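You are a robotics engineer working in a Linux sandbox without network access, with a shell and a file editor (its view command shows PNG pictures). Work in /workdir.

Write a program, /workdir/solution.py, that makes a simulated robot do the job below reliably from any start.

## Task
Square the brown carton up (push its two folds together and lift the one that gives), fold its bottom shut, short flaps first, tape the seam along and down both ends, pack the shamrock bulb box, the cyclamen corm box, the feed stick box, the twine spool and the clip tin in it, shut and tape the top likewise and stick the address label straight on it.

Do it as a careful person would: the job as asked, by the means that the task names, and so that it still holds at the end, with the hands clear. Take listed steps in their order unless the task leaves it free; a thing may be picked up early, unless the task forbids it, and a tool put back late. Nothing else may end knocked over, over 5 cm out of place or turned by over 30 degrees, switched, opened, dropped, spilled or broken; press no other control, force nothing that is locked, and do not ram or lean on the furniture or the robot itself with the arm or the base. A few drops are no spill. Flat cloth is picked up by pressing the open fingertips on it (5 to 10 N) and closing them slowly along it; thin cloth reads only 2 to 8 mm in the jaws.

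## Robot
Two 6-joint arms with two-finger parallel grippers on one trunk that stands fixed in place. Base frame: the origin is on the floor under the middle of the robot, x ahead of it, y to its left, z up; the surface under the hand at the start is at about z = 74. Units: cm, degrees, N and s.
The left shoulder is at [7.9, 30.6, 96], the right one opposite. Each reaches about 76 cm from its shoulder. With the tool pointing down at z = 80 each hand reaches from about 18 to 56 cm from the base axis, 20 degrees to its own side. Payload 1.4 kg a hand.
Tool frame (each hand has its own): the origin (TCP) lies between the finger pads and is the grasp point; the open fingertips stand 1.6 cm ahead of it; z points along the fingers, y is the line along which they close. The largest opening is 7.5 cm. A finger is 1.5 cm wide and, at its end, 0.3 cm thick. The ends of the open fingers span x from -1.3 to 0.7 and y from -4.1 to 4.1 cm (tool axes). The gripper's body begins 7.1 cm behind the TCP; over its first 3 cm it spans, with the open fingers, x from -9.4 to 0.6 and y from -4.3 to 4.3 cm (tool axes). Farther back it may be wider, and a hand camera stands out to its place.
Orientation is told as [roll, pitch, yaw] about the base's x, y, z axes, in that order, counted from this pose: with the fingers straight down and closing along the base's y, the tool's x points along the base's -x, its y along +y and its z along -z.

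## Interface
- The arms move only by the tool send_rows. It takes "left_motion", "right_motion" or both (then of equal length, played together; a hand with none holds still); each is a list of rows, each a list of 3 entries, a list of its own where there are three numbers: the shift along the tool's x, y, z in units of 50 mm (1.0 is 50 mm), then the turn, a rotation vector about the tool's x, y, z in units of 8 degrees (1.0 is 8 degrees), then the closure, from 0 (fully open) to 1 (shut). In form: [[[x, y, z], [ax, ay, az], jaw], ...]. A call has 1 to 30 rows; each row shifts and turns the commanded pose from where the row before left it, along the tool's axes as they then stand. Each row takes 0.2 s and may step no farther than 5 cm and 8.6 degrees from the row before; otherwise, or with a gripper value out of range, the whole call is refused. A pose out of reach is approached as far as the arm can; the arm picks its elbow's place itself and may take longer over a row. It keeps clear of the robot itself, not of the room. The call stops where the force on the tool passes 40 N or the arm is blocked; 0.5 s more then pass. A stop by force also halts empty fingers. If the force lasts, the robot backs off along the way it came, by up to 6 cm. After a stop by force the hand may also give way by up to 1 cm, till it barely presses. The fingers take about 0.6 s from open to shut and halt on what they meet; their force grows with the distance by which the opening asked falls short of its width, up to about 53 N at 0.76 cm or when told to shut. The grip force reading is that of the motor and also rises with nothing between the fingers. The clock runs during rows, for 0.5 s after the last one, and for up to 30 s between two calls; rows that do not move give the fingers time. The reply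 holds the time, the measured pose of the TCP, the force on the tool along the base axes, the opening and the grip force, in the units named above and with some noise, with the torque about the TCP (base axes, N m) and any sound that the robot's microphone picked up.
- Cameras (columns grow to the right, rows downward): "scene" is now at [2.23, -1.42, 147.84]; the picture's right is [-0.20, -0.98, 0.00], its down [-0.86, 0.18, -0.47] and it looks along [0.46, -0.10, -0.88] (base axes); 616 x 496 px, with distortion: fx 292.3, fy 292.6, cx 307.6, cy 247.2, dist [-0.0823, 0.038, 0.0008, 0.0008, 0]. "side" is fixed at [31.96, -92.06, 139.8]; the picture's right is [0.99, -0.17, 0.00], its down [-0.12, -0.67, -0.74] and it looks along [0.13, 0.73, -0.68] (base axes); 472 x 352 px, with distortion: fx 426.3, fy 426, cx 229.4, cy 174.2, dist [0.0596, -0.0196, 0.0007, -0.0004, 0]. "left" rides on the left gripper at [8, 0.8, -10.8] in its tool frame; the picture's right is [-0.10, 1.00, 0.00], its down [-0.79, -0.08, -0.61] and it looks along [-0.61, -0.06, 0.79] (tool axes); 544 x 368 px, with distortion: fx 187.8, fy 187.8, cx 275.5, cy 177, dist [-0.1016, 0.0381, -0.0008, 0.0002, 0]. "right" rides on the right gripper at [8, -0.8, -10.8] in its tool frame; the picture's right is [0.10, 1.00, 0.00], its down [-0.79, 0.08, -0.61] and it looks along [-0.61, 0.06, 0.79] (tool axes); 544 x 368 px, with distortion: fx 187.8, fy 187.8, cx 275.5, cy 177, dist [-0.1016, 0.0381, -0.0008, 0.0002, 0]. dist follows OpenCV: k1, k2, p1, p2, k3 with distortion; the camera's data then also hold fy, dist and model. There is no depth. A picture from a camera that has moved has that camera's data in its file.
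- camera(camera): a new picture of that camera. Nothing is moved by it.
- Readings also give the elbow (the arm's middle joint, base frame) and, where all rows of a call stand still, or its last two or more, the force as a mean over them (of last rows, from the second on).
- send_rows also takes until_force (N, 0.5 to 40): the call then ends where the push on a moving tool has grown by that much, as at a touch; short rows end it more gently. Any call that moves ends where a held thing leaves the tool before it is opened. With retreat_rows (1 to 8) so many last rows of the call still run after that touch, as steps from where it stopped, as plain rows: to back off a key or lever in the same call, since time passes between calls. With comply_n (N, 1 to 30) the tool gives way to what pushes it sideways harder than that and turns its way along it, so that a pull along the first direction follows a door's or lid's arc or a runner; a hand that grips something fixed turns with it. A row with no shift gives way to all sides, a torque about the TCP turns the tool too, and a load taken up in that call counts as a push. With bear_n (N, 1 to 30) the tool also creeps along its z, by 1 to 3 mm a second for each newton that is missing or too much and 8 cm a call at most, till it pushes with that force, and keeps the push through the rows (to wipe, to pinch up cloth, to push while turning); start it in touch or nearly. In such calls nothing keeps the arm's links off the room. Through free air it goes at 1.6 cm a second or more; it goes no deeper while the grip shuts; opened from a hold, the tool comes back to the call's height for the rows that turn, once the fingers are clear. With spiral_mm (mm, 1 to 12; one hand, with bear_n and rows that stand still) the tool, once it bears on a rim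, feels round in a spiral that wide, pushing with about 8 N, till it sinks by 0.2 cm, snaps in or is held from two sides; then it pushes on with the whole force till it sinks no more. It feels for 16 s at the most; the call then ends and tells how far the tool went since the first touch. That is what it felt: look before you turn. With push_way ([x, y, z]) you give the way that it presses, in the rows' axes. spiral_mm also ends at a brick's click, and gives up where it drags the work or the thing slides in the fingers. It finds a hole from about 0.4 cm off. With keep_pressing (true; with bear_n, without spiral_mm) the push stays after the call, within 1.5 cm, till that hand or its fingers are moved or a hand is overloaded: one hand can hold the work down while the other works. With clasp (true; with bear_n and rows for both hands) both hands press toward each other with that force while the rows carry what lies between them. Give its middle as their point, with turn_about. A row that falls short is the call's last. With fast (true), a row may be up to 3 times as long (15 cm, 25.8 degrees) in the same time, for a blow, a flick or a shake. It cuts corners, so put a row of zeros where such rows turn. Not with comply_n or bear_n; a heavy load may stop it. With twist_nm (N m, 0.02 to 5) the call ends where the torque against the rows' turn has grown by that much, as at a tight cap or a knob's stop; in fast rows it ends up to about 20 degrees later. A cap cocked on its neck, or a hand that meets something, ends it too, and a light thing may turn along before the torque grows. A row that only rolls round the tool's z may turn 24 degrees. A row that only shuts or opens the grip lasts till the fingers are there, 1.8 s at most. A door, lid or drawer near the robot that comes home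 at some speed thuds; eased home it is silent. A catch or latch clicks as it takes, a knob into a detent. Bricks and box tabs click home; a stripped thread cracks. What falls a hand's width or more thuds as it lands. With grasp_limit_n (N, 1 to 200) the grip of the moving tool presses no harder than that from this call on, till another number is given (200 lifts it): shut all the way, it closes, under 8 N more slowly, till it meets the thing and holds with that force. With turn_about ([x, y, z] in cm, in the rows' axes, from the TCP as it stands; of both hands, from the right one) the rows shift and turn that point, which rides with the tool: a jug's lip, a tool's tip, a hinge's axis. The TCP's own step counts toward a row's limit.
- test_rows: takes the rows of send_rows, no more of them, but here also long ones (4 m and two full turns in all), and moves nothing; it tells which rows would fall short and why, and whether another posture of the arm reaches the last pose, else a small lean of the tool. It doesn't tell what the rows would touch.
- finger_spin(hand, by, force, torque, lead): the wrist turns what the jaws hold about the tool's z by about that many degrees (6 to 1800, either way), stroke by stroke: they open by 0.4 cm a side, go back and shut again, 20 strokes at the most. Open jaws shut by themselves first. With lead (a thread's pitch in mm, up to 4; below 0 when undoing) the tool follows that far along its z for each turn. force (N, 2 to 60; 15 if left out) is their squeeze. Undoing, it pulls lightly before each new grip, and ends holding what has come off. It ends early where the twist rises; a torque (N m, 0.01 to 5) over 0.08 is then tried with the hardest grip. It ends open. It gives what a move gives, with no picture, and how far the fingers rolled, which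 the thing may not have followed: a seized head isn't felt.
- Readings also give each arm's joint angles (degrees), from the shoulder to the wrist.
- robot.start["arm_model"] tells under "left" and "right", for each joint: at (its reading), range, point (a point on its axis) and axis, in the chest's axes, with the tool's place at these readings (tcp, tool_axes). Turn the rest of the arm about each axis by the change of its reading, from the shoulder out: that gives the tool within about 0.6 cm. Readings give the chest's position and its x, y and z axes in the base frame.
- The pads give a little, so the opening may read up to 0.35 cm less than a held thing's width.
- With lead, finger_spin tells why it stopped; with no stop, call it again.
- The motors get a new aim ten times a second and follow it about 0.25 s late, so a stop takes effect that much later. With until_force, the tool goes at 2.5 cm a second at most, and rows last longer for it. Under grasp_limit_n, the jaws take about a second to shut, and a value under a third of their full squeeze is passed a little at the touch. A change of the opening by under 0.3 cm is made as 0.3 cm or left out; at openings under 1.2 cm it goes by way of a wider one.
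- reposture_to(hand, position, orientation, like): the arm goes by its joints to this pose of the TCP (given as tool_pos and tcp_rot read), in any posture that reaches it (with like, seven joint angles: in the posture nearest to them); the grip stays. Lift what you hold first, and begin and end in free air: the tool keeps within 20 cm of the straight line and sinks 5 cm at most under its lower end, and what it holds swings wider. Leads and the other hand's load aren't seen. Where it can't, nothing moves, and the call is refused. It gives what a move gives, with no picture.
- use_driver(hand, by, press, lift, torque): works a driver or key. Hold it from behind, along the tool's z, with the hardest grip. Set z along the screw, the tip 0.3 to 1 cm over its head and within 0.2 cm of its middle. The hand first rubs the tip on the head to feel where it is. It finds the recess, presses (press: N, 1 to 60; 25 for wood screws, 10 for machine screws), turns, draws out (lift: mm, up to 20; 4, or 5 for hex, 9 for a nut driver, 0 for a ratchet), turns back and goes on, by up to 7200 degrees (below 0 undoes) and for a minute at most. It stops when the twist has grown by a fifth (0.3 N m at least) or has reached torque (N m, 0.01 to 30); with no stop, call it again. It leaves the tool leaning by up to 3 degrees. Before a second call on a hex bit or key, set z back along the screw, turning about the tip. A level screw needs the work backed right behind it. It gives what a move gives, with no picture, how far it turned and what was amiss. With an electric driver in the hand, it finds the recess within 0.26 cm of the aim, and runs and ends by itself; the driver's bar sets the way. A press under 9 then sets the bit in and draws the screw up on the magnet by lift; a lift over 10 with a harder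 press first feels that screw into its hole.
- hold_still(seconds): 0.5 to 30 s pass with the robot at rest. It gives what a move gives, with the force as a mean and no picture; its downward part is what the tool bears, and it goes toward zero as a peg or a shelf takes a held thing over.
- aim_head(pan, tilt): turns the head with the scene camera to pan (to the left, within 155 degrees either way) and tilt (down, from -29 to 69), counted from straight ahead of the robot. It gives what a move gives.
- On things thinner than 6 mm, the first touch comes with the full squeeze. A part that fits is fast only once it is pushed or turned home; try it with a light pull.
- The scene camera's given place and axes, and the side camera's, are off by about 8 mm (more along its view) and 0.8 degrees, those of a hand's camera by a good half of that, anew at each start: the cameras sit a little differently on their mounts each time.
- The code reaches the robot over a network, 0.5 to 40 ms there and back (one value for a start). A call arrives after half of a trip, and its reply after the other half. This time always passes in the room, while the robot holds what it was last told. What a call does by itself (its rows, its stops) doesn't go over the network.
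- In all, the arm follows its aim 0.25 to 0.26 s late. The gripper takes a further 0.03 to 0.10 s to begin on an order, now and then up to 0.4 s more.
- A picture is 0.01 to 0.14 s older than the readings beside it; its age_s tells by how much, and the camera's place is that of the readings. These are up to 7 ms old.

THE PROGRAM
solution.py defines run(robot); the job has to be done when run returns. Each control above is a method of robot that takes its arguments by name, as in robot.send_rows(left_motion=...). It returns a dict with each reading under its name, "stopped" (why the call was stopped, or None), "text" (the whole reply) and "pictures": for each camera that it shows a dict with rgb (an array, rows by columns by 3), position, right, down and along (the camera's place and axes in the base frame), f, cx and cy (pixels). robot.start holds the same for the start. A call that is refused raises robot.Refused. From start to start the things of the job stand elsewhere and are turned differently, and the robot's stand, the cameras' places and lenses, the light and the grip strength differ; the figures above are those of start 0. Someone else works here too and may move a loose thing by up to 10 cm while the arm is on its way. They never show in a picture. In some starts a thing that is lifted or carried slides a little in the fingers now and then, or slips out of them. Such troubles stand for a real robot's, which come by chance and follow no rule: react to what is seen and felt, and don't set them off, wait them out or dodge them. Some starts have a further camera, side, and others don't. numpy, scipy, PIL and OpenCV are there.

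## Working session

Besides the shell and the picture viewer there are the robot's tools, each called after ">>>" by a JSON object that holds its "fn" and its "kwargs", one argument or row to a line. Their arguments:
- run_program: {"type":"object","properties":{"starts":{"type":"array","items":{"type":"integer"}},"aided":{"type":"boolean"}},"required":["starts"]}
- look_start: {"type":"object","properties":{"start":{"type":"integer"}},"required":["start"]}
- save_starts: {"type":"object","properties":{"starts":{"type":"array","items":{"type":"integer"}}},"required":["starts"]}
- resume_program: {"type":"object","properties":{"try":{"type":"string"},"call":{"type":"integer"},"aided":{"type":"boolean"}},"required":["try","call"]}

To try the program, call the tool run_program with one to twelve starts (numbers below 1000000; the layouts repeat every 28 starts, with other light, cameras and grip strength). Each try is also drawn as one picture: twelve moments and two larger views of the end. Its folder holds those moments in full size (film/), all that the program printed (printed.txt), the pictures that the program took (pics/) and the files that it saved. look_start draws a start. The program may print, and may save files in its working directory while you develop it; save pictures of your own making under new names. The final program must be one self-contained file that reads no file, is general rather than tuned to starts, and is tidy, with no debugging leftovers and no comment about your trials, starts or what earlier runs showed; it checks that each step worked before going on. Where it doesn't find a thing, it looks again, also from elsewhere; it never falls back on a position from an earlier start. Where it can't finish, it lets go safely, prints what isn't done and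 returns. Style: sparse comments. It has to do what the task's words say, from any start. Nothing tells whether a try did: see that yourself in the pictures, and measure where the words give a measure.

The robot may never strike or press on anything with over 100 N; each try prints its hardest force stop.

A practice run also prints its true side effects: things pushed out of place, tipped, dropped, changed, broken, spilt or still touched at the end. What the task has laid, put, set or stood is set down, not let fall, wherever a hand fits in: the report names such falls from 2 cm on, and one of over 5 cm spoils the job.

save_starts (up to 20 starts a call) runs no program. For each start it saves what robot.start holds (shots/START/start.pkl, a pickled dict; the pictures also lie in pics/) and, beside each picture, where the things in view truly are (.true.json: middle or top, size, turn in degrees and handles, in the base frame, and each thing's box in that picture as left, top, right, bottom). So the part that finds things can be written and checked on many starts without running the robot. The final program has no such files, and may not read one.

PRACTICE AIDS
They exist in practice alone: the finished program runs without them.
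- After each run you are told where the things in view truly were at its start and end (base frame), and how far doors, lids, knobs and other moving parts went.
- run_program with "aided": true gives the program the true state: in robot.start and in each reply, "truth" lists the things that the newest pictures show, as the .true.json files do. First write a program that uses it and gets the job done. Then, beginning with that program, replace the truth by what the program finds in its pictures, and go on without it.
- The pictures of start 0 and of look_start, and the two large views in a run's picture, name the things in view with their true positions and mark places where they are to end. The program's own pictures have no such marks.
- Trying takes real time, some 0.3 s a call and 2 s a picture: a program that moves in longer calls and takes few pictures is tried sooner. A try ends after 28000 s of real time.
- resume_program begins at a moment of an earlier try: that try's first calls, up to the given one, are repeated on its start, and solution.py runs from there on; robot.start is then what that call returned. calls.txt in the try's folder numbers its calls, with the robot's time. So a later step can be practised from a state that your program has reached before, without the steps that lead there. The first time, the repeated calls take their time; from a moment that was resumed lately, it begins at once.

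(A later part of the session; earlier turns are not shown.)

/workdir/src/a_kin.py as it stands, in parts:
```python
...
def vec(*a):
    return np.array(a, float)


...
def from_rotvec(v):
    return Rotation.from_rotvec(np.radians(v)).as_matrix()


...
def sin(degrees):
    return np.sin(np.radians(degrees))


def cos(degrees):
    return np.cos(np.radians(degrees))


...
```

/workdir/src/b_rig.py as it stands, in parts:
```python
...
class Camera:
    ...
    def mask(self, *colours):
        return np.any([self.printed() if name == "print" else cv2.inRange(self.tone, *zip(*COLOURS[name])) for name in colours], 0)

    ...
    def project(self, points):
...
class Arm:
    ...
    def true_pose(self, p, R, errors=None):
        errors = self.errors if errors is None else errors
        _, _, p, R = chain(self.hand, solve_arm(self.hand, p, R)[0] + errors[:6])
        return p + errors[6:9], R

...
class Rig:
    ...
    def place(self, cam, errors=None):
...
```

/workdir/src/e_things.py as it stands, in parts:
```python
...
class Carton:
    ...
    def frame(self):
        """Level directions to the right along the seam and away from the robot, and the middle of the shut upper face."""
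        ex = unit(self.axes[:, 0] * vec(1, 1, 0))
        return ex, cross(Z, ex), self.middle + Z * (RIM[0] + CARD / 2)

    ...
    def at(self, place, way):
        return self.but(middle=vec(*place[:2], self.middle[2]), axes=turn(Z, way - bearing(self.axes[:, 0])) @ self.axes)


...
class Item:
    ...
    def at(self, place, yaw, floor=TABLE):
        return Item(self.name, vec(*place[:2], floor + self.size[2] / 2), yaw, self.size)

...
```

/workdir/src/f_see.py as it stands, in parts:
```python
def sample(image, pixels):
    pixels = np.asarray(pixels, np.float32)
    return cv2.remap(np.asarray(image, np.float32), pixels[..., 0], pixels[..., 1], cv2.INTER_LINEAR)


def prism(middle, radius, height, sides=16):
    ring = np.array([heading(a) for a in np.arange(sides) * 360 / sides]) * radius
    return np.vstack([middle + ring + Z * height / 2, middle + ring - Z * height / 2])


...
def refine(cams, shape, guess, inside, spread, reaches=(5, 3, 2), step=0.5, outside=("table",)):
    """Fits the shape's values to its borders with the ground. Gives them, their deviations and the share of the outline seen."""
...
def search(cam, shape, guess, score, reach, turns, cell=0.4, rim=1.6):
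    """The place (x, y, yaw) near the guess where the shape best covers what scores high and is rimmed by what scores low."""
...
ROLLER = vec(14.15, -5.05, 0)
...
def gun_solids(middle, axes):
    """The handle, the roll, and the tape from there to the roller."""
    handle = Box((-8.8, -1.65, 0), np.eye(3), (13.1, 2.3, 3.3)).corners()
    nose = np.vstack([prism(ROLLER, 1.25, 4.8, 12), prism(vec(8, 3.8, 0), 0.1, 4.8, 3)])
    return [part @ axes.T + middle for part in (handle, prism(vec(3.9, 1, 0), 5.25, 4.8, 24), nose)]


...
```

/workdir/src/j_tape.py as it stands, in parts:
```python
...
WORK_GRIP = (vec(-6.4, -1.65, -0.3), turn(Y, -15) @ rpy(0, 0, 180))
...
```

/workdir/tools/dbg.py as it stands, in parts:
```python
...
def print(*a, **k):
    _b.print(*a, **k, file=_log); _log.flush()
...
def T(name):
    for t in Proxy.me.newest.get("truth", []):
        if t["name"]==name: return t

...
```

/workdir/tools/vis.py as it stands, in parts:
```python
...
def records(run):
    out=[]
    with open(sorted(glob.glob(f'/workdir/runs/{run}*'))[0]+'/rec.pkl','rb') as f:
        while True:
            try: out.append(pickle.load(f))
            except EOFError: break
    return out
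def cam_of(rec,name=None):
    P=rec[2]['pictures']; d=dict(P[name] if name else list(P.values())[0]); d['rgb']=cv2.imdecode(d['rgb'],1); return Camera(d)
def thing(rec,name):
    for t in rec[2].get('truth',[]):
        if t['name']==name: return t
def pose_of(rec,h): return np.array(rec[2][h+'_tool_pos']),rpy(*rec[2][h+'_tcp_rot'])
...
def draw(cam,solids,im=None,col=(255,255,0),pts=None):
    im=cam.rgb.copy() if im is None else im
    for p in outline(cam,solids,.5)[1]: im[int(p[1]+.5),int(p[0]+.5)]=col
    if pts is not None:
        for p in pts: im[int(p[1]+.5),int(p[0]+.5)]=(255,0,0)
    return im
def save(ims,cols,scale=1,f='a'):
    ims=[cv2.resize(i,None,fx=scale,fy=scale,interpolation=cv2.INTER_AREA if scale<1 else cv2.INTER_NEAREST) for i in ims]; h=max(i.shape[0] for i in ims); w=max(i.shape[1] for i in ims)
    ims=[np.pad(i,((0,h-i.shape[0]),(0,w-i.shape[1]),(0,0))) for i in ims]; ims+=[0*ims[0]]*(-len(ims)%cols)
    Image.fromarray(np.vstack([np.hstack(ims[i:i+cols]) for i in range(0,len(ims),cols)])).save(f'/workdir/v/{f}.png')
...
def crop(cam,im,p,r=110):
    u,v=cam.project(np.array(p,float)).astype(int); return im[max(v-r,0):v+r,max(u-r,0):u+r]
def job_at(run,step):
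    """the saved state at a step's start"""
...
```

```bash
cd /workdir && cat > /tmp/t3.py <<'E'
exec(open('/workdir/tools/vis.py').read())
J,rs0=job_at('104_start13',10)
rs=records('107_start13')
carton=J.carton.at(vec(38.8,-18.7),-52); ex,ey,top=carton.frame(); F=np.column_stack([ex,ey,Z])
tc=J.carton.at(vec(39.7,-18.4),-53); tex,tey,ttop=tc.frame(); TF=np.column_stack([tex,tey,Z])
def find_roller(cam, middle, axes):
    def gun(v):
        return middle + axes @ v[:3], axes @ from_rotvec(vec(0, *v[3:]))
    inside, ground = ("red", "tape"), ("table", "white", "grey")
    score = cv2.GaussianBlur(np.float32(cam.mask(*inside)) - cam.mask(*ground), (0, 0), 1)
    points = np.vstack(gun_solids(middle, axes)[1:])
    aside = max(np.arange(-3, 3.1, 0.5), key=lambda t: sample(score, cam.project(points + axes[:, 2] * t)[None]).sum() - abs(t))
    values, dev, seen = refine([cam], lambda v: gun_solids(*gun(v))[1:], (0, 0, aside, 0, 0), inside, (0.6, 0.6, 2, 4, 3), (8, 5, 3, 2), 0.3, ground)
    print(aside,values,dev,seen)
    return gun(values)
ims=[]
for i in (4,6,8):
    cam=cam_of(rs[i]); cam.name,cam.given='scene',(cam.pos,cam.R); J.rig.place(cam)
    p,R=J.rig.arms['right'].true_pose(*pose_of(rs[i-1],'right')); axes=R@WORK_GRIP[1].T; middle=p-axes@WORK_GRIP[0]
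    t=thing(rs[i],'red tape gun')
    m2,a2=find_roller(cam,middle,axes)
    print('model roller',(middle+axes@ROLLER-top)@F,'seen',(m2+a2@ROLLER-top)@F)
    c=vec(*t['centre']); h=vec(*t['handles'][0]); print(' true centre',(c-ttop)@TF,'model',(middle-top)@F,'seen',(m2-top)@F,'handle',(h-ttop)@TF, t['yaw'],t['tilt'])
    print(axes.T@F)
    im=draw(cam,gun_solids(middle,axes)); ims.append(crop(cam,im,middle,55))
    im=draw(cam,gun_solids(m2,a2)[1:]); ims.append(crop(cam,im,middle,55))
    im=np.zeros_like(cam.rgb); im[cam.mask('table')]=(0,120,0); im[cam.mask('grey')]=(90,90,90); im[cam.mask('white')]=(255,255,255); im[cam.mask('card')]=(160,120,80); im[cam.mask('tape')]=(255,140,0); im[cam.mask('red')]=(255,0,0); ims.append(crop(cam,im,middle,55))
save(ims,3,4)
E
python3 /tmp/t3.py
```

```text
-0.5 [-1.2   0.52 -0.83 -2.45  1.93] [0.31 0.55 0.27 1.16 2.87] 0.16203703703703703
model roller [17.58 -2.73 -6.94] seen [18.81 -2.42 -6.21]
 true centre [25.38 -1.22  3.65] model [26.07 -1.58  5.4 ] seen [26.86 -0.65  6.36] handle [26.2  -0.46 13.15] 145.0 85
[[-0.25 -0.08 -0.96]
 [ 0.97  0.   -0.26]
 [ 0.02 -1.    0.08]]
-0.5 [-0.31  0.09 -1.07 -3.43  0.55] [0.4  0.56 0.27 1.22 2.91] 0.1152073732718894
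model roller [19.74 -2.57 -5.35] seen [20.02 -2.32 -5.15]
 true centre [27.5  -1.06  5.25] model [28.21 -1.44  7.01] seen [28.35 -0.35  7.19] handle [28.3  -0.16 14.65] 145.0 85
[[-0.25 -0.08 -0.96]
 [ 0.97 -0.   -0.25]
 [ 0.02 -1.    0.08]]
0.0 [-0.4   0.11 -0.82 -3.4   0.62] [0.41 0.57 0.31 1.36 2.91] 0.10138248847926268
model roller [17.32 -2.35 -1.41] seen [17.66 -2.34 -1.12]
 true centre [25.28 -1.02  9.15] model [25.78 -1.19 10.95] seen [25.97 -0.34 11.24] handle [26.16 -0.18 18.55] 145.0 85
[[-0.25 -0.08 -0.96]
 [ 0.97  0.   -0.25]
 [ 0.02 -1.    0.08]]
```

View /workdir/v/a.png

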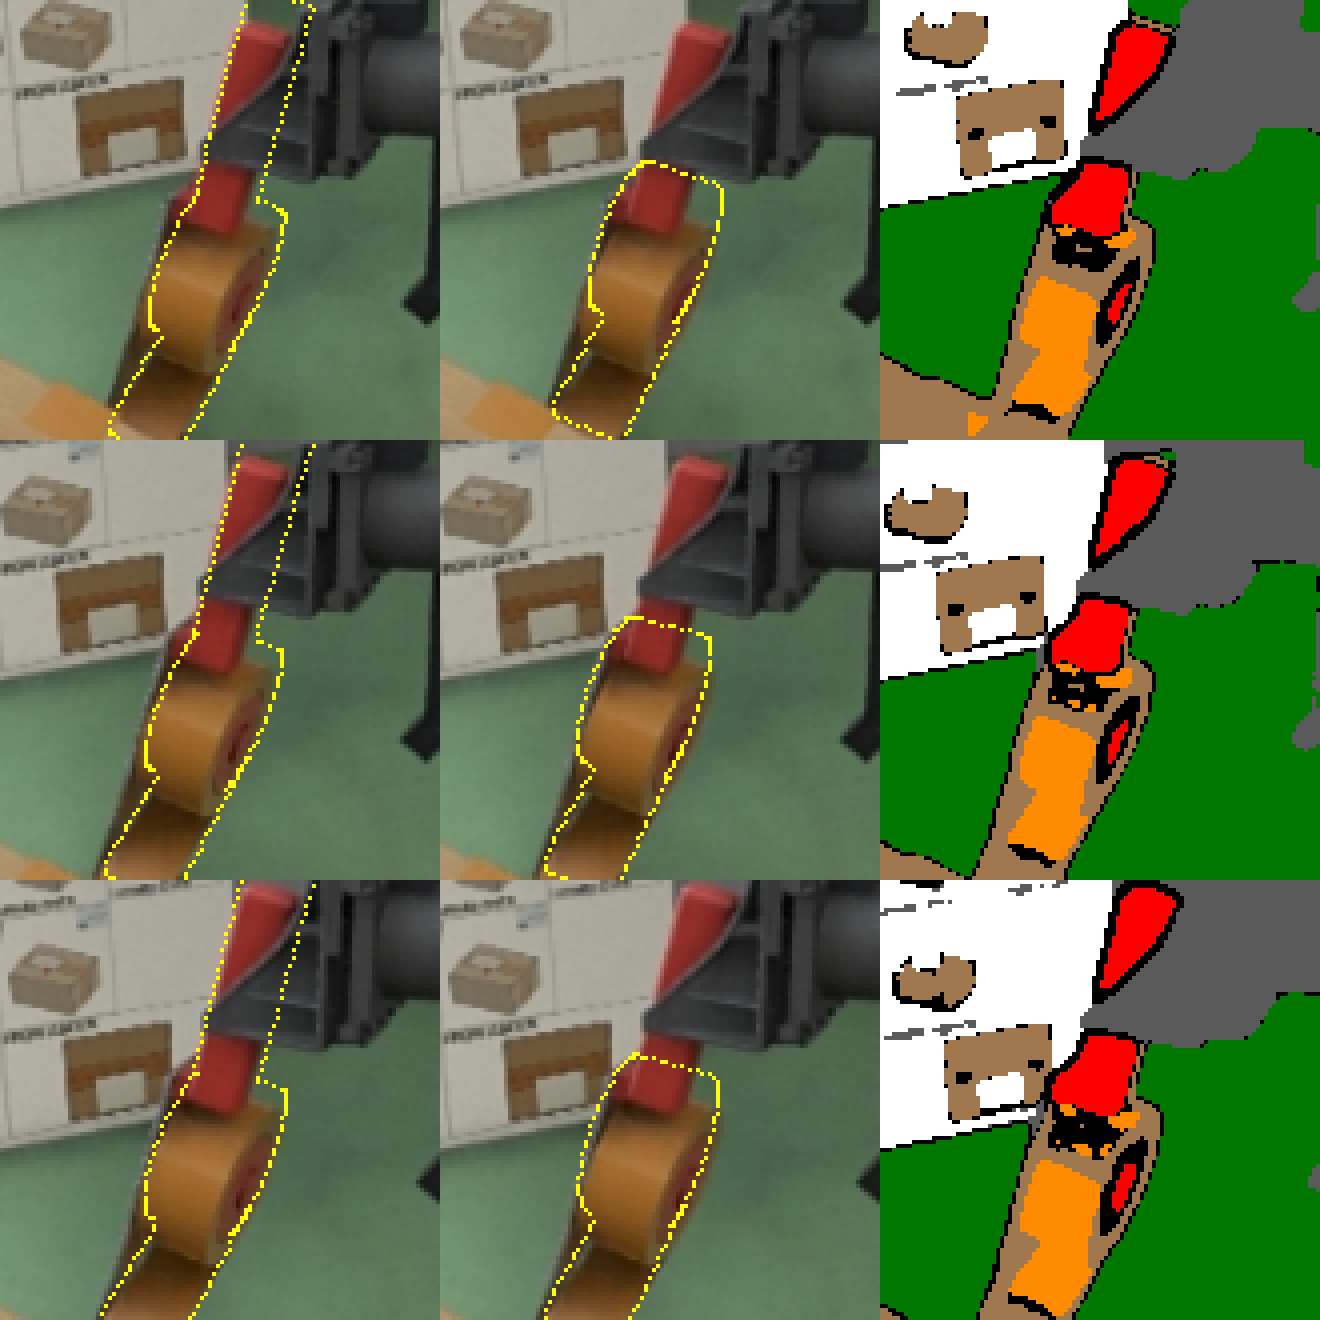

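```bash
cd /workdir && python3 /tmp/t2.py; cat > /tmp/t3.py <<'E'
exec(open('/workdir/tools/vis.py').read())
J,rs0=job_at('104_start13',10)
rs=records('107_start13')
carton=J.carton.at(vec(38.8,-18.7),-52); ex,ey,top=carton.frame(); F=np.column_stack([ex,ey,Z])
tc=J.carton.at(vec(39.7,-18.4),-53); tex,tey,ttop=tc.frame(); TF=np.column_stack([tex,tey,Z])
def solids(middle, axes):
    nose = np.vstack([prism(ROLLER, 1.25, 4.8, 12), prism(vec(7, 4.8, 0), 0.1, 4.8, 3)])
    plate = np.vstack([prism(ROLLER-Z*2.7, 1.25, 0.4, 12), prism(vec(-1.5, -1.65, -2.7), 2.2, 0.4, 8)])
    return [part @ axes.T + middle for part in (prism(vec(3.9, 1, 0), 5.25, 4.8, 24), nose, plate)]
def find_roller(cam, middle, axes):
    def gun(v):
        return middle + axes @ v[:3], axes @ from_rotvec(vec(0, *v[3:]))
    inside, ground = ("warm", "card", "tape"), ("table",)
    score = cv2.GaussianBlur(np.float32(cam.mask(*inside)) - cam.mask(*ground), (0, 0), 1)
    points = np.vstack(solids(middle, axes))
    aside = max(np.arange(-3, 3.1, 0.5), key=lambda t: sample(score, cam.project(points + axes[:, 2] * t)[None]).sum() - abs(t))
    values, dev, seen = refine([cam], lambda v: solids(*gun(v)), (1, 0, aside, 0, 0), inside, (0.6, 0.6, 2, 4, 3), (8, 5, 3, 2), 0.3, ground)
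    print(aside,values,dev,seen)
    return gun(values)
ims=[]
for i in (4,6,8):
    cam=cam_of(rs[i]); cam.name,cam.given='scene',(cam.pos,cam.R); J.rig.place(cam)
    p,R=J.rig.arms['right'].true_pose(*pose_of(rs[i-1],'right')); axes=R@WORK_GRIP[1].T; middle=p-axes@WORK_GRIP[0]
    t=thing(rs[i],'red tape gun')
    m2,a2=find_roller(cam,middle,axes)
    print('model roller',(middle+axes@ROLLER-top)@F,'seen',(m2+a2@ROLLER-top)@F)
    c=vec(*t['centre']); h=vec(*t['handles'][0]); print(' true centre',(c-ttop)@TF,'model',(middle-top)@F,'seen',(m2-top)@F,'handle',(h-ttop)@TF, t['yaw'],t['tilt'])
    im=draw(cam,solids(m2,a2)); ims.append(crop(cam,im,middle+axes[:,0]*6,45))
    ims.append(crop(cam,cam.rgb,middle+axes[:,0]*6,45))
save(ims[2:],4,5)
E
python3 /tmp/t3.py
```

```text
model [15.41 -0.11 -4.64] seen None 0.027980327606201172
true centre [24.04  1.03  6.95] model [23.4  -0.07  8.09] handle [24.49  0.11 16.45]
[ 40.43 -26.73  79.22]
model [2.94 1.84 2.59] seen None 0.027613401412963867
true centre [ 8.    2.12 15.45] model [ 7.51  1.28 16.89] handle [ 5.99  1.66 24.75]
0.0 [ 1.54  0.13 -0.11  1.29  0.26] [0.28 0.51 0.16 0.73 2.52] 0.6048387096774194
model roller [17.58 -2.73 -6.94] seen [17.36 -2.43 -8.53]
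 true centre [25.38 -1.22  3.65] model [26.07 -1.58  5.4 ] seen [25.8  -1.59  3.87] handle [26.2  -0.46 13.15] 145.0 85
0.0 [1.58 0.21 0.01 2.3  1.27] [0.27 0.51 0.17 0.82 2.41] 0.6437246963562753
model roller [19.74 -2.57 -5.35] seen [19.81 -2.15 -7.14]
 true centre [27.5  -1.06  5.25] model [28.21 -1.44  7.01] seen [28.01 -1.58  5.43] handle [28.3  -0.16 14.65] 145.0 85
0.0 [1.48 0.18 0.14 1.13 0.87] [0.27 0.51 0.17 0.98 2.35] 0.5936254980079682
model roller [17.32 -2.35 -1.41] seen [17.3  -2.33 -3.01]
 true centre [25.28 -1.02  9.15] model [25.78 -1.19 10.95] seen [25.58 -1.45  9.49] handle [26.16 -0.18 18.55] 145.0 85
```

View /workdir/v/a.png

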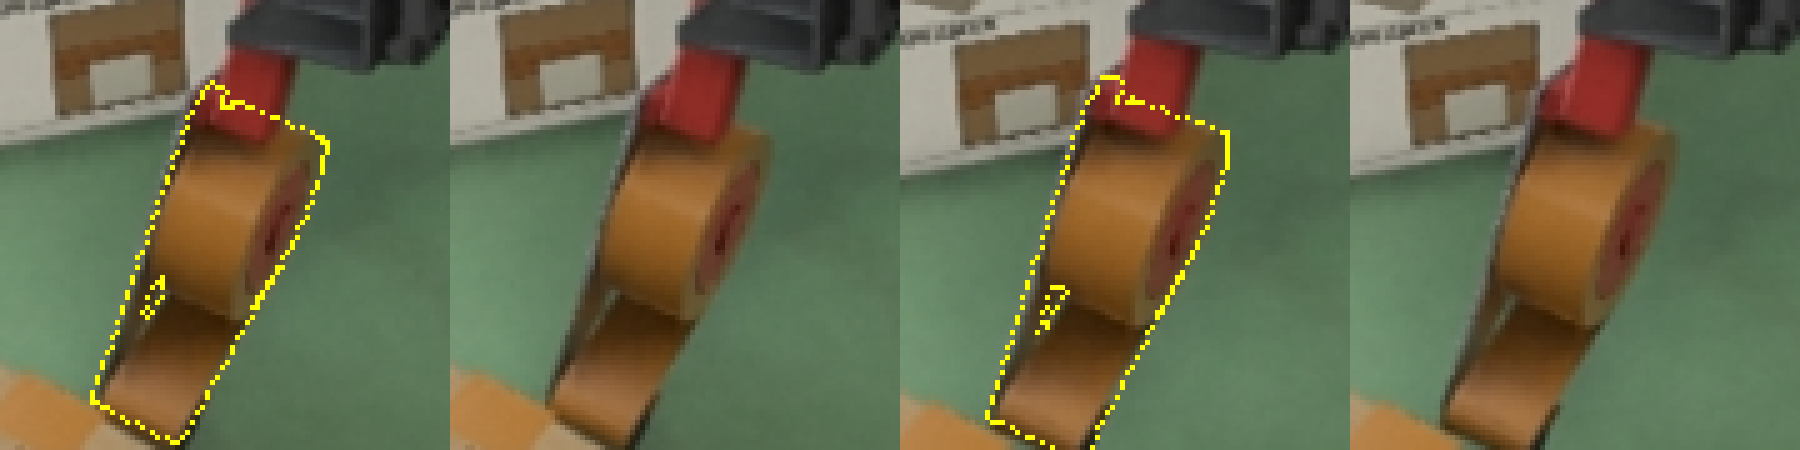

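```bash
cd /workdir && cat > /tmp/t4.py <<'E'
import re,sys,numpy as np,glob
for f in sorted(glob.glob(f'/workdir/runs/{sys.argv[1]}_start*/log.txt')):
    way=None; out=[]; last=None
    for l in open(f):
        m=re.search(r'SEE .* carton .* way (\S+)',l)
        if m: way=np.radians(float(m[1]))
        m=re.match(r'#(\d+) \d+s (\S+) \| r p\[(.*?)\] e\[(.*?)\]',l)
        if m and m[2].startswith('tape'):
            e=np.array(m[4].split(),float); n=int(m[1])
            if last is not None and n>last+25: out.append('\n     ')
            last=n
            s=1 if np.cos(way-np.radians(-50))>0 else -1
            out.append('%5.1f'%(s*(-e[0]*np.sin(way)+e[1]*np.cos(way))))
    print(f.split('/')[-2]); print('     ',*out)
E
python3 /tmp/t4.py 104; cat src/m_job.py
```

```text
104_start0
       -0.1  -0.0  -0.1  -0.1  -0.1  -0.2  -0.1  -0.2  -0.2   0.3  -0.1
104_start11
       -0.1  -0.2  -0.3  -0.2  -0.1  -0.4  -0.4  -0.2  -0.4   0.0  -0.3 
       -0.1  -0.1  -0.1  -0.2  -0.1  -0.3  -0.1  -0.1  -0.0   0.2  -0.1
104_start13
        0.2   0.3   0.2   0.3   0.3   0.1   0.1   0.2   0.0   0.3   0.1 
        0.6   0.6   0.7   0.8   1.0   0.5   0.5   0.5   0.5   0.9   0.5
104_start17
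       -0.0  -0.0   0.1  -0.2   0.0  -0.2  -0.1  -0.2  -0.2   0.1  -0.1 
       -0.0  -0.1   0.0  -0.0  -0.1  -0.1  -0.2  -0.1   0.1 
       -0.1  -0.0   0.1  -0.1  -0.1  -0.1   0.0   0.0  -0.2   0.2   0.1
104_start2
        0.0  -0.1  -0.1   0.1   0.2  -0.1   0.1   0.1   0.1   0.5   0.1
104_start20
     
104_start22
       -0.0   0.0  -0.0  -0.1   0.2   0.1   0.2   0.1   0.2   0.5   0.2 
       -0.0   0.0   0.0  -0.0   0.2   0.1   0.2   0.2  -0.0   0.4   0.0
104_start3
        0.1   0.3   0.2   0.1   0.3   0.1   0.2   0.3   0.1   0.5   0.3 
        0.2   0.2   0.3   0.5   0.5   0.2   0.4   0.2   0.3   0.7   0.3
104_start6
        0.0  -0.1   0.0   0.1   0.1   0.2   0.2   0.1   0.2   0.3   0.4 
        0.1   0.4   0.4   0.2   0.6   0.3   0.5   0.4   0.4   0.8   0.6
104_start7
       -0.3  -0.2  -0.2  -0.3  -0.1  -0.3  -0.1  -0.0  -0.1   0.2  -0.1
104_start8
       -0.2  -0.2  -0.2  -0.1  -0.0  -0.3  -0.3  -0.4  -0.2   0.2  -0.2
104_start9
       -0.1  -0.1  -0.2  -0.1   0.1  -0.1  -0.1  -0.1  -0.1   0.2   0.1 
       -0.5  -0.3  -0.3  -0.3  -0.2  -0.3  -0.2  -0.2  -0.2   0.1  -0.1


PACK_WAY = -80


def zone(spot, way, s, t, length, width):
    axes = turn(Z, way)
    return Box(vec(*spot[:2], TABLE) + axes @ vec(s, t, 0), axes, (length, width, 60))


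def tape_way(spot):
    """The gun has to pass the left arm, so the seam points nearly at that shoulder."""
    return bearing(vec(*spot, 0) - shoulder("left")) + np.interp(spot[1], (-32, -24), (1, 4))


def fold_way(spot):
    """The right fingers still stand square enough to the end wall to hold the limp tube."""
    return np.interp(spot[1], (-28, -24, -19), (-93, -85, PACK_WAY))


def roll_way(spot):
    """Both hands can stand square to the end walls."""
    return -92 + 0.9 * min(spot[1] + 19, 0)


def work_zones(spot):
    return [zone(spot, way, 0, 0, 24.7, 18) for way in (fold_way(spot), tape_way(spot))]


def roll_zones(spot):
    return [zone(spot, roll_way(spot), 0, 0, 24.7, 27.6)]


def packing_zones(spot):
    return [zone(spot, PACK_WAY, 0, 0, 24.7, 18), zone(spot + vec(2, 0), roll_way(spot), 0, 0, 24.7, 18)]


class Job(Labeller):
    def __init__(self, robot):
        super().__init__(robot)
        self.zones, self.taped, self.unfound = [], set(), {}

    def prepare(self):
        self.survey()
        boxes, front = self.room.boxes, self.table[0]
        points = np.vstack([edge_points(boxes[key].corners()[[0, 2, 6, 4]], True) for key in ("feeder", "feeder label")])

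        def beside_feeder(x, zones):
            return next(vec(x, y) for y in np.arange(-17, -90, -1) if min(z.distance(points).min() for z in zones((x, y))) > 3.5)

        self.roll_spot = beside_feeder(max(44, front + 17), roll_zones)
        self.spot = beside_feeder(max(43.5, front + 10), work_zones)
        if self.spot[1] < -24:
            self.spot = beside_feeder(max(41, front + 10), work_zones)
        self.pack_spot = beside_feeder(max(41, front + 8), lambda spot: packing_zones(spot) + [zone(spot, -90, -18, 0, 13, 8)])
        self.zones = roll_zones(self.roll_spot) + work_zones(self.spot) + packing_zones(self.pack_spot)
        self.parking = self.parking_place(self.zones + [boxes["poster"]])

    def open_up(self):
        for attempt in range(8):
            if self.carton.shear > 72:
                return
            flat = self.opening_place(7 + 3 * attempt)
            foot, way = flat.wall(0)[0], bearing(flat.axes[:, 0])
            swept = swept_zones([pose[:2] for pose in self.bracing(flat, skip=("item",))[0]], 0)
            self.clear(self.zones + swept + [zone(foot, way, 8.5, 0, 40, 26)])
            if flat is self.carton:
                self.square()
            else:
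                self.slide(flat)
        raise Failed("the carton does not open")

    def landing_cost(self, roll, spot):
        _, poses, opening, cost = self.clasp_plan(spot, roll_way(spot), roll, 2)
        return cost + 0.2 * np.linalg.norm(spot - self.pack_spot) + 4 * len(self.in_the_way(swept_zones(poses["left"], opening), 0.8))

    def stand(self, stance):
        """Rolls the carton a quarter turn at a time, well away from the table's edge."""
        for _ in range(5):
            if self.carton.stance == stance:
                return
            self.bring(self.roll_spot, roll_way(self.roll_spot), 3)
            roll = max((90, -90), key=lambda a: self.carton.rolled(a).axes[:, 2] @ (Z * stance + X * 0.5))
            spot = self.roll_spot
            if self.carton.rolled(roll).stance == UPRIGHT:
                spots = [self.pack_spot + (dx, dy) for dy in (0, -5, -10) for dx in (2, 5) if self.pack_spot[1] + dy > -33]
                spot = min(spots, key=partial(self.landing_cost, roll))
            self.carry(spot, roll_way(spot), roll, 2)
        raise Failed("the carton was not turned")

    def set_up(self, stance, within=2.0):
        self.stand(stance)
        self.bring(*((self.pack_spot, PACK_WAY) if stance == UPRIGHT else (self.spot, fold_way(self.spot))), within)

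    def fold_flaps(self, stance, peak):
        for fold in (partial(self.fold_short, peak), self.fold_near):
            self.set_up(stance, 3.5)
            fold()

    def tape_seam(self, stance):
        if stance not in self.taped:
            self.stand(stance)
            self.move_gun(self.parking)
            self.bring(self.spot, tape_way(self.spot), 1.5)
            self.hold_shut()
            if not any(self.take_gun(WORK_GRIP) for _ in range(2)):
                raise Failed("the tape gun was not at its place")
            self.tape()
            self.taped.add(stance)
            self.lay_gun(self.parking)
        self.see_carton()

    def return_gun(self):
        nearer = vec(*unit(shoulder("right")[:2] - self.home[:2]) * 1.8, 0)
        self.move_gun(self.home, *(self.home + nearer + Z * angle for angle in (0, -17, 17)))
        self.rest("right")

    def steps(self):
        def closing(end, stance, peak):
            return [(f"folding the {end} flaps", partial(self.fold_flaps, stance, peak)),
                    (f"shutting and taping the {end}", partial(self.tape_seam, stance))]

        return [("finding the things", self.prepare), ("squaring the carton", self.open_up),
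                ("standing the carton up", partial(self.set_up, BOTTOM_UP)), *closing("bottom", BOTTOM_UP, 130),
                ("turning the carton over", partial(self.set_up, UPRIGHT)), ("packing", self.pack), *closing("top", UPRIGHT, 126),
                ("putting the tape gun back", self.return_gun), ("sticking the label on", self.label)]

    def let_go(self):
        """Stops all pressing, sets down what is held and takes the hands away."""
        rig = self.rig
        for hand in HANDS:
            if self.slipped(hand):
                self.unfound[self.loads[hand][0]] = rig.pose(hand)[0]
                self.unload(hand)
            rig.sync(hand)
        rig.follow({hand: [()] for hand in HANDS})
        for hand in set(HANDS) - set(self.loads):
            p, R, jaw, _ = rig.goal[hand]
            if jaw == 1 and rig.opening(hand) > 0.12:
                rig.move(hand, jaw=jaw_for(rig.opening(hand) + 1.5))
                rig.move(hand, p - R[:, 2] * 4.5, step=1)
            elif p[2] < TABLE + 16:
                rig.move(hand, p + Z * 2.5 - R[:, 2] * 1.5, step=1)
        if self.carton:
            carton = self.carton
            if carton.stance and carton.stance not in self.taped:
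                self.carton = carton.folded(dict(enumerate(np.minimum(carton.flaps[carton.upper], (45, 80, 45, 80)))))
            with suppress(Failed):
                self.find_carton()
        for _, _, put_back in list(self.loads.values()):
            if put_back:
                put_back()
        self.rest(*sorted(HANDS, key=lambda hand: -rig.goal[hand][0][2]))

    def find_carton(self):
        """In whatever way it may have come to lie."""
        carton = self.carton
        if carton.limp and carton.stance == LYING:
            self.see_tube(carton, (carton.shear, 2, 25, 55, 88))
        else:
            sprung = [carton.folded({i: 0 for i in flaps}) for flaps in ((0,), (2,), range(4)) if carton.stance and carton.stance not in self.taped]
            self.see_carton(*(carton.rolled(angle) for angle in (0, 90, -90)), *sprung, reach=8)

    def recover(self):
        self.let_go()
        if not self.zones:
            return
        self.rest(*HANDS, poses=ASIDE)
        self.find_carton()
        cam = self.rig.look("scene")
        self.see_gun(cam, self.gun, 15)
        for name, item in list(self.items.items()):
            if name not in self.packed and name not in self.unfound:
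                self.see_item(name, cam, item.middle, 12)
        for name, place in list(self.unfound.items()):
            self.find_fallen(name, place, cam)
            del self.unfound[name]

    def find_fallen(self, name, place, cam):
        if name == "tape gun":
            self.seek(name, self.see_gun, vec(*place[:2], 0), 30, cam)
        elif name in ITEMS:
            self.tumbled.add(name)
            inside = np.abs((place - self.carton.middle) @ self.carton.axes[:, :2]) < (LONG / 2 + 2, WIDE / 2 + 2)
            if self.carton.stance == UPRIGHT and inside.all() and not self.see_item(name, cam, place, 30):
                self.packed[name] = slots_for(self.items[name], [slot for slot in SLOTS if slot not in self.packed.values()])[0]
            else:
                self.seek(name, partial(self.see_item, name), place, 30, cam)

    def attempt(self, name, step):
        for tries in range(5):
            try:
                if tries:
                    self.recover()
                step()
                return True
            except (Failed, self.rig.robot.Refused) as trouble:
                print(f"Trouble in {name}: {trouble}.")
        with suppress(Failed, self.rig.robot.Refused):
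            self.let_go()
        return False


def run(robot):
    job = Job(robot)
    steps = job.steps()
    while steps and job.attempt(*steps[0]):
        steps.pop(0)
    print("Not done: " + "; ".join(name for name, _ in steps) + "." if steps else "The parcel is packed, taped and labelled.")
```

```bash
cd /workdir && cat src/i_fold.py src/e_things.py src/g_eyes.py
```

```text
HEEL = vec(-5, 0, -1.85)
SOFT_GRIP, FULL_GRIP, PIN = 12, 200, 17


class Folder(Squarer):
    def flap_stroke(self, hand, i, angles, choices, offset=0.0, radius=6.7, force=(3, 0), **more):
        carton = self.carton
        flaps = [carton.flap(carton.upper, i, a) for a in angles]
        tips = [hinge + way * r + out * 0.4 + offset for (hinge, _, way, out), r in zip(flaps, np.broadcast_to(radius, len(flaps)))]
        poses = self.room.stroke(hand, tips, choices, [carton.folded({i: a}).panels() for a in angles], **more)
        return pressed(poses, 1, [force[1] * way - force[0] * out for _, _, way, out in flaps])

    def approach(self, hand, pose, offset, wanted=2.5):
        self.go(hand, pose[0] + offset, pose[1], pose[2], wanted)

    def bend(self, paths, **options):
        self.must(paths, **options)
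        if any(np.linalg.norm(self.rig.pose(hand)[0] - self.rig.goal[hand][0]) > 2.3 for hand in paths):
            raise Failed("a flap does not give")

    def fold_short(self, peak):
        carton, angles = self.carton, np.linspace(0, peak, 10)
        paths = {}
        for hand, i in zip(HANDS, (3, 1)):
            out = carton.wall(i)[2]
            ways = [out * cos(a) - carton.frame()[1] * sin(a) for a in (0, 25, 45)]
            choices = [[aim(-way * sin(lean) - Z * cos(lean), way) for lean in np.interp(angles, (0, 135), (55, 12))] for way in ways]
            paths[hand] = self.flap_stroke(hand, i, angles, choices, other=())
            self.approach(hand, paths[hand][0], out * 3)
        self.bend(paths, step=0.8)
        self.must({h: [p[:3] + (NO_PUSH,) for p in path[:1:-1]] for h, path in paths.items()}, step=1.2)
        if moved(carton, self.see_carton(carton.folded({1: peak * 0.55, 3: peak * 0.55}))) > 5:
            raise Failed("the carton slid away under the short flaps")

    def pinch_poses(self, carton, i, angles, **more):
        """The left hand on the left edge of a long flap, rolling with it."""
        ex = carton.frame()[0]
        flaps = [carton.flap(carton.upper, i, a) for a in angles]
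        tips = [hinge + way * 7 - ex * 10.8 for hinge, _, way, _ in flaps]
        choices = [[aim(ex * cos(dip) - way * sin(dip), -way) for _, _, way, _ in flaps] for dip in (10, 25, 0)]
        scenes = [carton.panels(without=[(carton.upper, i)])] * len(angles)
        poses = self.room.stroke("left", tips, choices, scenes, point=np.zeros(3), opening=0.4, stiff=(40, 4, 40), **more)
        return pressed(poses, 1, -Z * 2)

    def take_flap(self, i, pose):
        """A flap that is missed is taken to be bent farther."""
        p, R = pose[:2]
        self.approach("left", (p, R, 0.3), -R[:, 2] * 6, 2)
        if moved(self.carton, self.see_carton()) > 1:
            raise Failed("the carton has moved")
        self.must({"left": [(p,)]}, step=1)
        self.must({"left": [(p, R, 1)]}, grasp_limit_n=FULL_GRIP)
        if not 0.12 < self.rig.opening("left") < 0.6:
            self.carton = self.carton.folded({i: (self.carton.flaps[self.carton.upper, i] + 22) % 66})
            raise Failed("the long flap was not gripped")

    def leave_flap(self, pose, jaw):
        p, R = pose[:2]
        out = self.room.ease("left", p - R[:, 2] * 4.5, R, 0 * Z, stiff=(1, 1, 5), wanted=3, play=14, other=())[:2]
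        self.must({"left": [(p, R, jaw, NO_PUSH)]})
        self.must({"left": [(p - R[:, 2] * 1.5, out[1]), out]}, step=1, spin=4)

    def fold_near(self):
        """The right hand's fingers bar the short flaps until the near long one lies over them."""
        carton = self.carton
        ex, ey, top = carton.frame()
        near = carton.sides()[0]
        flat = carton.folded({1: 90, 3: 90})
        R = aim(-ex * sin(37) - Z * cos(37), Z)
        bar = (top + ey * 2.2 - Z * 0.8 - R @ HEEL, R, 1, (-Z * 4, HEEL))
        above = self.room.ease("right", top + ey * 2.5 + Z * 10 + ex * 4, R, HEEL, other=(), extra=flat.panels())[:2] + (1, NO_PUSH)
        path = self.pinch_poses(flat, near, np.maximum((0, 14, 28, 42, 55, 66, 76), carton.flaps[carton.upper, near]), other=())
        self.take_flap(near, path[0])
        self.approach("right", above, 0, 2)
        self.must({"right": [(bar[0] + Z * 4, R), bar]}, step=0.8)
        self.bend({"left": path[:4]}, step=0.7, spin=4)
        self.must({"right": [(bar[0] + Z, R, 1, NO_PUSH), (bar[0] + Z * 4,), above, (above[0] + ex * 8 - ey * 4,)]}, step=1.2)
        self.must({"left": path[4:] + [pose[:3] + (NO_PUSH,) for pose in path[:2:-1]]}, step=0.8, spin=4)
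        self.leave_flap(path[3], 0.6)
        self.see_carton(flat.folded({near: 33}))

    def holding(self):
        """The open left hand's way over the near flap, until it has a fingertip on each."""
        ex, ey, _ = self.carton.frame()
        choices = [aim(ex * sin(a) - Z * cos(a), -Z) for a in (40, 25)] + [aim(ex * sin(45) - Z * cos(45), Z)]
        path = self.flap_stroke("left", self.carton.sides()[0], (12, 30, 50, 65, 80, 92), choices, ey * 4.1 - ex * 8.7, np.linspace(6.8, 4, 6), (5, 2),
                                opening=7.5, stiff=(20, 0.5, 20), other=())
        return [(p, R, 0, push) for p, R, _, push in path]

    def hold_shut(self):
        """The left hand bends the far flap down and the right one pins it; then the open left hand takes the near one along and holds both."""
        rig, carton = self.rig, self.carton
        ex = carton.frame()[0]
        far = carton.sides()[1]
        path = self.pinch_poses(carton, far, np.linspace(carton.flaps[carton.upper, far], 77, 6), other=())
        right = self.flap_stroke("right", far, (77, 92), spun(-ex * 0.8 - Z, -cross(Z, ex)), ex * 5, 6.2, stiff=(0.6, 0.6, 0.4), other=self.holding()[:3])
        self.take_flap(far, path[0])
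        self.bend({"left": path}, step=0.7, spin=4)
        self.carton = carton.folded({far: 77})
        self.approach("right", right[0], Z * 4, 2)
        self.must({"right": [right[0][:3], (None, None, 1, (-Z * 5, TIP))]}, step=0.6)
        self.leave_flap(path[-1], 0.83)
        self.must({"right": [right[1][:3], (None, None, 1, (-Z * PIN - cross(Z, ex), TIP))]}, step=0.6)
        if moved(carton, self.see_carton(carton.folded({far: 90}))) > 3:
            raise Failed("the carton slid away under the far flap")
        carton = self.carton
        ex, ey, _ = carton.frame()
        left = self.holding()
        self.approach("left", left[0], Z * 1.5 - ex * 5, 1.5)
        self.must({"left": [left[0][:3]] + left[1:] + [(None, None, 0, (ex + ey * 1.5 - Z * 12, TIP)), ()]}, step=0.6)
        p = right[-1][0]
        self.must({"right": [(p, None, 1, NO_PUSH), (p + Z * 7 + ex * 4,)]}, step=1.2)
        self.bear_down(left[-1])
        self.see_carton(carton.folded({0: 90, 1: 90, 2: 90, 3: 90}))
        if moved(carton, self.carton) > 2 or abs(rig.pose("left")[0][2] - rig.goal["left"][0][2]) > 1.2:
            raise Failed("the flaps are not held shut")

    def bear_down(self, pose):
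        """Only steep fingers get a hold on the card. They push toward the carton's middle, or it would tip."""
        ex = self.carton.frame()[0]
        p, R = self.rig.pose("left")
        tip = vec(*(p + R @ TIP)[:2], (pose[0] + pose[1] @ TIP)[2])
        steep = aim(ex * sin(28) - Z * cos(28), pose[1][:, 0])
        self.must({"left": [(tip - steep @ TIP, steep, 0, (ex * 3.5 - Z * PIN, TIP))]}, step=0.6, spin=3)


TABLE = 74.0
LONG, WIDE, CARD, FLAP = 24.35, 17.35, 0.35, 8.6
RIM = (5.1, 4.7)
BOTTOM_UP, LYING, UPRIGHT = -1, 0, 1


class Carton:
    """Axes: along the seam, across it, and from bottom to top. Walls 0 and 2 are the long ones; end 0 is the bottom."""

    def __init__(self, middle, axes, shear=90.0, flaps=None):
        self.middle, self.axes, self.shear = np.array(middle, float), axes, shear
        self.flaps = np.zeros((2, 4)) if flaps is None else np.array(flaps, float)

    def but(self, **changes):
        return Carton(**dict(vars(self), **changes))

    def wall(self, i):
        """Middle, direction, outward normal and length."""
        a, b, h = self.axes.T
        side, sign = a * cos(self.shear) - b * sin(self.shear), 1 if i < 2 else -1
        if i % 2:
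            return self.middle + sign * a * LONG / 2, side, sign * cross(h, side), WIDE
        return self.middle - sign * side * WIDE / 2, a, sign * b, LONG

    def flap(self, end, i, angle=None):
        """Hinge middle, hinge direction, direction toward the free edge and outward normal."""
        middle, along, out, _ = self.wall(i)
        up, angle = self.axes[:, 2] * (2 * end - 1), self.flaps[end, i] if angle is None else angle
        return middle + up * RIM[i % 2], along, up * cos(angle) - out * sin(angle), out * cos(angle) + up * sin(angle)

    def panels(self, without=()):
        boxes = []
        for i in range(4):
            middle, along, out, length = self.wall(i)
            boxes.append(Box(middle, np.column_stack([along, self.axes[:, 2], out]), (length + CARD, 2 * RIM[i % 2], CARD)))
            for end in (0, 1):
                if (end, i) not in without:
                    hinge, along, way, out = self.flap(end, i)
                    boxes.append(Box(hinge + way * FLAP / 2, np.column_stack([along, way, out]), (length - CARD, FLAP, CARD)))
        return boxes

    def corners(self):
        return np.vstack([b.corners() for b in self.panels()])

    def on_table(self, lift=0.0):
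        return self.but(middle=self.middle + Z * (TABLE + lift - self.corners()[:, 2].min()))

    def folded(self, angles):
        flaps = self.flaps.copy()
        flaps[self.upper, list(angles)] = list(angles.values())
        return self.but(flaps=flaps)

    def frame(self):
        """Level directions to the right along the seam and away from the robot, and the middle of the shut upper face."""
        ex = unit(self.axes[:, 0] * vec(1, 1, 0))
        return ex, cross(Z, ex), self.middle + Z * (RIM[0] + CARD / 2)

    def sides(self):
        """The near and the far long wall."""
        return (0, 2) if self.axes[:, 1] @ self.frame()[1] < 0 else (2, 0)

    @property
    def upper(self):
        return int(self.axes[2, 2] > 0)

    @property
    def limp(self):
        """The tube can shear until the short flaps are folded."""
        return not self.flaps.any()

    @property
    def stance(self):
        return round(self.axes[2, 2])

    def rolled(self, angle):
        return self.but(axes=self.axes @ turn(X, angle)).on_table()

    def at(self, place, way):
        return self.but(middle=vec(*place[:2], self.middle[2]), axes=turn(Z, way - bearing(self.axes[:, 0])) @ self.axes)


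def moved(a, b):
    return np.linalg.norm(a.middle - b.middle) + 0.2 * np.linalg.norm(rotvec(a.axes.T @ b.axes)) + 0.15 * abs(a.shear - b.shear)


def lying_carton(foot, ex, shear):
    """foot: the middle of the wall that lies on the table."""
    middle = vec(*foot[:2], TABLE + CARD / 2) + (ex * cos(shear) + Z * sin(shear)) * WIDE / 2
    return Carton(middle, np.column_stack([ex, -Z, cross(Z, ex)]), shear)


class Item:
    def __init__(self, name, middle, yaw, size):
        self.name, self.middle, self.yaw, self.size = name, np.array(middle, float), yaw, np.array(size, float)
        self.round = size[0] == size[1]

    def at(self, place, yaw, floor=TABLE):
        return Item(self.name, vec(*place[:2], floor + self.size[2] / 2), yaw, self.size)

    def box(self):
        return Box(self.middle, turn(Z, self.yaw), self.size)

    def rim(self):
        if self.round:
            return self.middle + np.array([heading(a) for a in range(0, 360, 30)]) * self.size[0] / 2
        return edge_points(self.box().corners()[[0, 2, 6, 4]] + Z * self.size[2] / 2, True, 1.5)

    def yaws(self):
        return self.yaw + np.arange(0, 360, 20 if self.round else 180)

    def grip(self, yaw, lean, bank=0.0):
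        """The fingers lean toward the yaw, and bank sideways."""
        way = heading(yaw)
        R = turn(way, bank) @ aim(way * sin(lean) - Z * cos(lean), -way)
        height = max(self.size[2] / 2 - 0.9, 2.1 - self.size[2] / 2)
        return self.middle + Z * height - way * (0.4 if self.round else 1.1) * sin(lean) / sin(33), R


ASIDE = {"left": (vec(20, 54, 102), rpy(0, -15, 55)), "right": (vec(17, -58, 101), rpy(0, -15, -65))}
REST = {"left": (vec(26, 46, 102), rpy(0, -20, 25)), "right": (vec(24, -52, 103), rpy(0, -20, -40))}
SWEEP = {"left": [(-10, 40, 60, 65, 35, -80), (20, 20, 130, -45, -70, -75), (30, 35, 90, 75, -50, -65),
                  (30, 20, 90, 75, -45, 80), (-5, 30, 90, 65, 40, 65), (-15, 30, 110, -35, 65, 65)],
         "right": [(-25, 20, 95, 75, 40, -85), (30, 0, 125, 55, -65, -105), (30, 35, 90, 75, -50, -65),
                   (25, 0, 130, 65, -65, 40), (15, -25, 120, 45, 40, 65), (-25, 5, 125, 65, 45, 100)]}


def gun_boxes(place):
    middle, axes = lying_gun(place)
    parts = {"roll": ((3.9, 1), 0, (10.5, 6.2, 5.8)), "roll across": ((3.9, 1), 90, (10.5, 6.2, 5.8)),
             "nose": ((10.5, -3.4), -20, (10, 5, 5.8)), "handle": ((-8.4, -1.65), 0, (14, 3, 3.4))}
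    return {"gun " + key: Box(middle + axes @ vec(*at, 0), turn(Z, place[2] + yaw), size) for key, (at, yaw, size) in parts.items()}


class Eyes:
    """What is known of the things, and the looks that keep it true."""

    def __init__(self, robot):
        self.rig = Rig(robot)
        self.room = Room(self.rig)
        self.carton = self.gun = self.home = self.grip = self.feeder = self.table = self.sought = None
        self.items, self.packed, self.tumbled, self.loads = {}, {}, set(), {}

    def take_up(self, hand, name, points, put_back):
        """Notes what the hand holds, its outline in the tool's frame, and how to be rid of it."""
        self.loads[hand], self.room.held[hand] = (name, self.rig.opening(hand), put_back), points

    def unload(self, hand):
        self.loads.pop(hand, None)
        self.rig.arms[hand].weight = NO_PUSH
        self.room.held[hand] = np.zeros((0, 3))

    def slipped(self, hand):
        stop = self.rig.last["stopped"] or ""
        return hand in self.loads and (self.rig.opening(hand) < self.loads[hand][1] - 1.5 or f"({hand} hand): the held thing left" in stop)

    def check(self, arrived):
        for hand in filter(self.slipped, HANDS):
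            raise Failed(f"the {self.loads[hand][0]} has slipped from the {hand} hand")
        if not arrived:
            raise Failed(f"a move was cut short: {self.rig.last['stopped'] or 'out of reach'}")

    def must(self, paths, **options):
        self.check(self.rig.follow(paths, **options))

    def go(self, hand, p, R, jaw=None, wanted=2.5, **more):
        self.check(self.room.travel(hand, p, R, jaw, wanted, extra=self.carton.panels() if self.carton else (), **more))

    def rest(self, *hands, poses=REST):
        for hand in hands:
            if np.linalg.norm(self.rig.goal[hand][0] - poses[hand][0]) > 2:
                self.go(hand, *poses[hand], wanted=3)

    def survey(self):
        """Finds all things, and the arms' errors from many views of the table and the flat carton."""
        rig, room = self.rig, self.room
        room.boxes = {"low": Box((70, 0, 70), np.eye(3), (106, 200, 28)), "far": Box((80, -20, 90), np.eye(3), (46, 120, 26))}
        rig.head(-15, 52)
        for _ in range(3):
            self.rest(*HANDS, poses=ASIDE)
            cams = [rig.look("scene")]
            flat = find_flat(cams[0])
            if flat is None:
                rig.head(-15 + room.rng.uniform(-15, 15), 56)
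                continue
            self.table, flat = calibrate(rig, cams, find_table(cams[0]), flat, (8, 4, 3))
            middle = vec(*flat[:2], 0) + heading(flat[2]) * 8.5
            for hand in HANDS:
                for q in SWEEP[hand]:
                    self.go(hand, *chain(hand, q + np.eye(6)[0] * bearing(middle - shoulder(hand)))[2:], wanted=3)
                    rig.wait(0.5)
                    cams.append(rig.look(hand))
                self.rest(hand, poses=ASIDE)
            cams.append(rig.look("scene"))
            after, _, seen = refine(cams[-1:], flat_carton, flat, ("card",), (2, 2, 5))
            if seen > 0.5 and (np.abs(after - flat) < (0.4, 0.4, 1)).all():
                break
        else:
            raise Failed("the flat carton was not found lying still")
        self.table, flat = calibrate(rig, cams, self.table, flat, (30, 20, 10, 5, 3))
        self.carton = lying_carton(flat, heading(flat[2]), 2)
        poster = poster_box(find_poster(cams[-1], self.table))
        room.boxes = {"table": table_box(*self.table, 8), "poster": Box(poster.middle + poster.axes[:, 0], poster.axes, poster.half * 2 + (3, 2, 2))}
        front, left = self.table
        self.seek("label", self.see_feeder, vec(front + 30, left - 30, 0), 25, cams[-1])
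        self.seek("tape gun", self.see_gun, vec(front + 25, left - 95, 0), 25, cams[-1])
        for name in ITEMS:
            self.seek(name, partial(self.see_item, name), vec(front + 30, left - 25, 0), 36, cams[-1])

    def seek(self, name, see, near, reach, cam=None):
        """Looks from the head, then with the arms out of the view, then through a hand's camera."""
        rig = self.rig
        if see(cam or rig.look("scene"), near, reach):
            return
        self.rest(*HANDS, poses=ASIDE)
        if see(rig.look("scene"), near, max(reach, 25)):
            return
        hand = HANDS[int(near[1] < -15)]
        for swing in (0, 25, -25):
            way = bearing(near - shoulder(hand)) + swing
            self.go(hand, shoulder(hand) + heading(way) * 34 + Z * 9, rpy(0, -35, way))
            if see(rig.look(hand), near, max(reach, 25)):
                return
        raise Failed(f"the {name} was not found")

    def look_again(self, hand, name, see, near):
        """From where the hand hovers; a thing that was just found from elsewhere is not sought a second time."""
        just, self.sought = self.sought == name, None
        if not see(self.rig.look(hand), near, 12) and not just:
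            self.seek(name, see, near, 12)
            self.sought = name

    def hidden(self, cam, *but):
        """The pixels that show something other than the open table: known large things and the arms."""
        solids = [b.corners() for key, b in self.room.boxes.items() if not key.startswith(("table", "item", "feeder label", *but))]
        mask = covered(cam, solids + [b.corners() for b in self.carton.panels()], 2)
        mask |= ~covered(cam, [Box(vec(*self.table, TABLE) + (35, -60, 2.5), np.eye(3), (74, 124, 5)).corners()])
        return mask | arms_in_view(self.rig, cam)

    def see_feeder(self, cam, near, reach):
        place = find_feeder(cam, near, reach, self.hidden(cam, "feeder"))
        if place is not None:
            self.feeder = place
            self.room.boxes.update(feeder_boxes(place, 7.5))
        return place is not None

    def see_gun(self, cam, near, reach):
        place = find_gun(cam, near, reach, self.hidden(cam, "gun"))
        if place is not None:
            self.gun = place
            self.room.boxes.update(gun_boxes(place))
        return place is not None

    def see_item(self, name, cam, near, reach):
        item = find_item(cam, name, near, reach, self.hidden(cam), name in self.tumbled)
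        if item:
            self.note(item)
        return item is not None

    def note(self, item):
        self.items[item.name] = item
        self.room.boxes["item " + item.name] = item.box()

    def see_carton(self, *guesses, reach=4.0):
        """Measures the carton where it is expected or, failing that, farther round."""
        guesses = guesses or [self.carton]
        self.carton = guesses[0]
        for attempt, (far, turns) in enumerate(((reach, 14), (13, 35), (20, 60))):
            cam = self.rig.look("scene")
            shears = [c.but(shear=c.shear + more) for c in guesses for more in (0, -25, 20)[:3 if attempt and c.limp and c.shear > 70 else 1]]
            fits = [track(cam, c, far, turns, 12 * (c.limp and c.shear > 5)) for c in shears]
            carton, seen, wrong = max(fits, key=lambda fit: fit[1] - 3 * fit[2] - mislit(cam, fit[0]))
            if seen > (0.18 if moved(guesses[0], carton) < 2 else 0.3) and wrong < 0.12:
                self.carton = carton
                return carton
        raise Failed("the carton does not stand as it should")

    def see_tube(self, near, angles):
        return self.see_carton(*(lying_carton(near.wall(0)[0], near.axes[:, 0], a) for a in angles), reach=6)
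```

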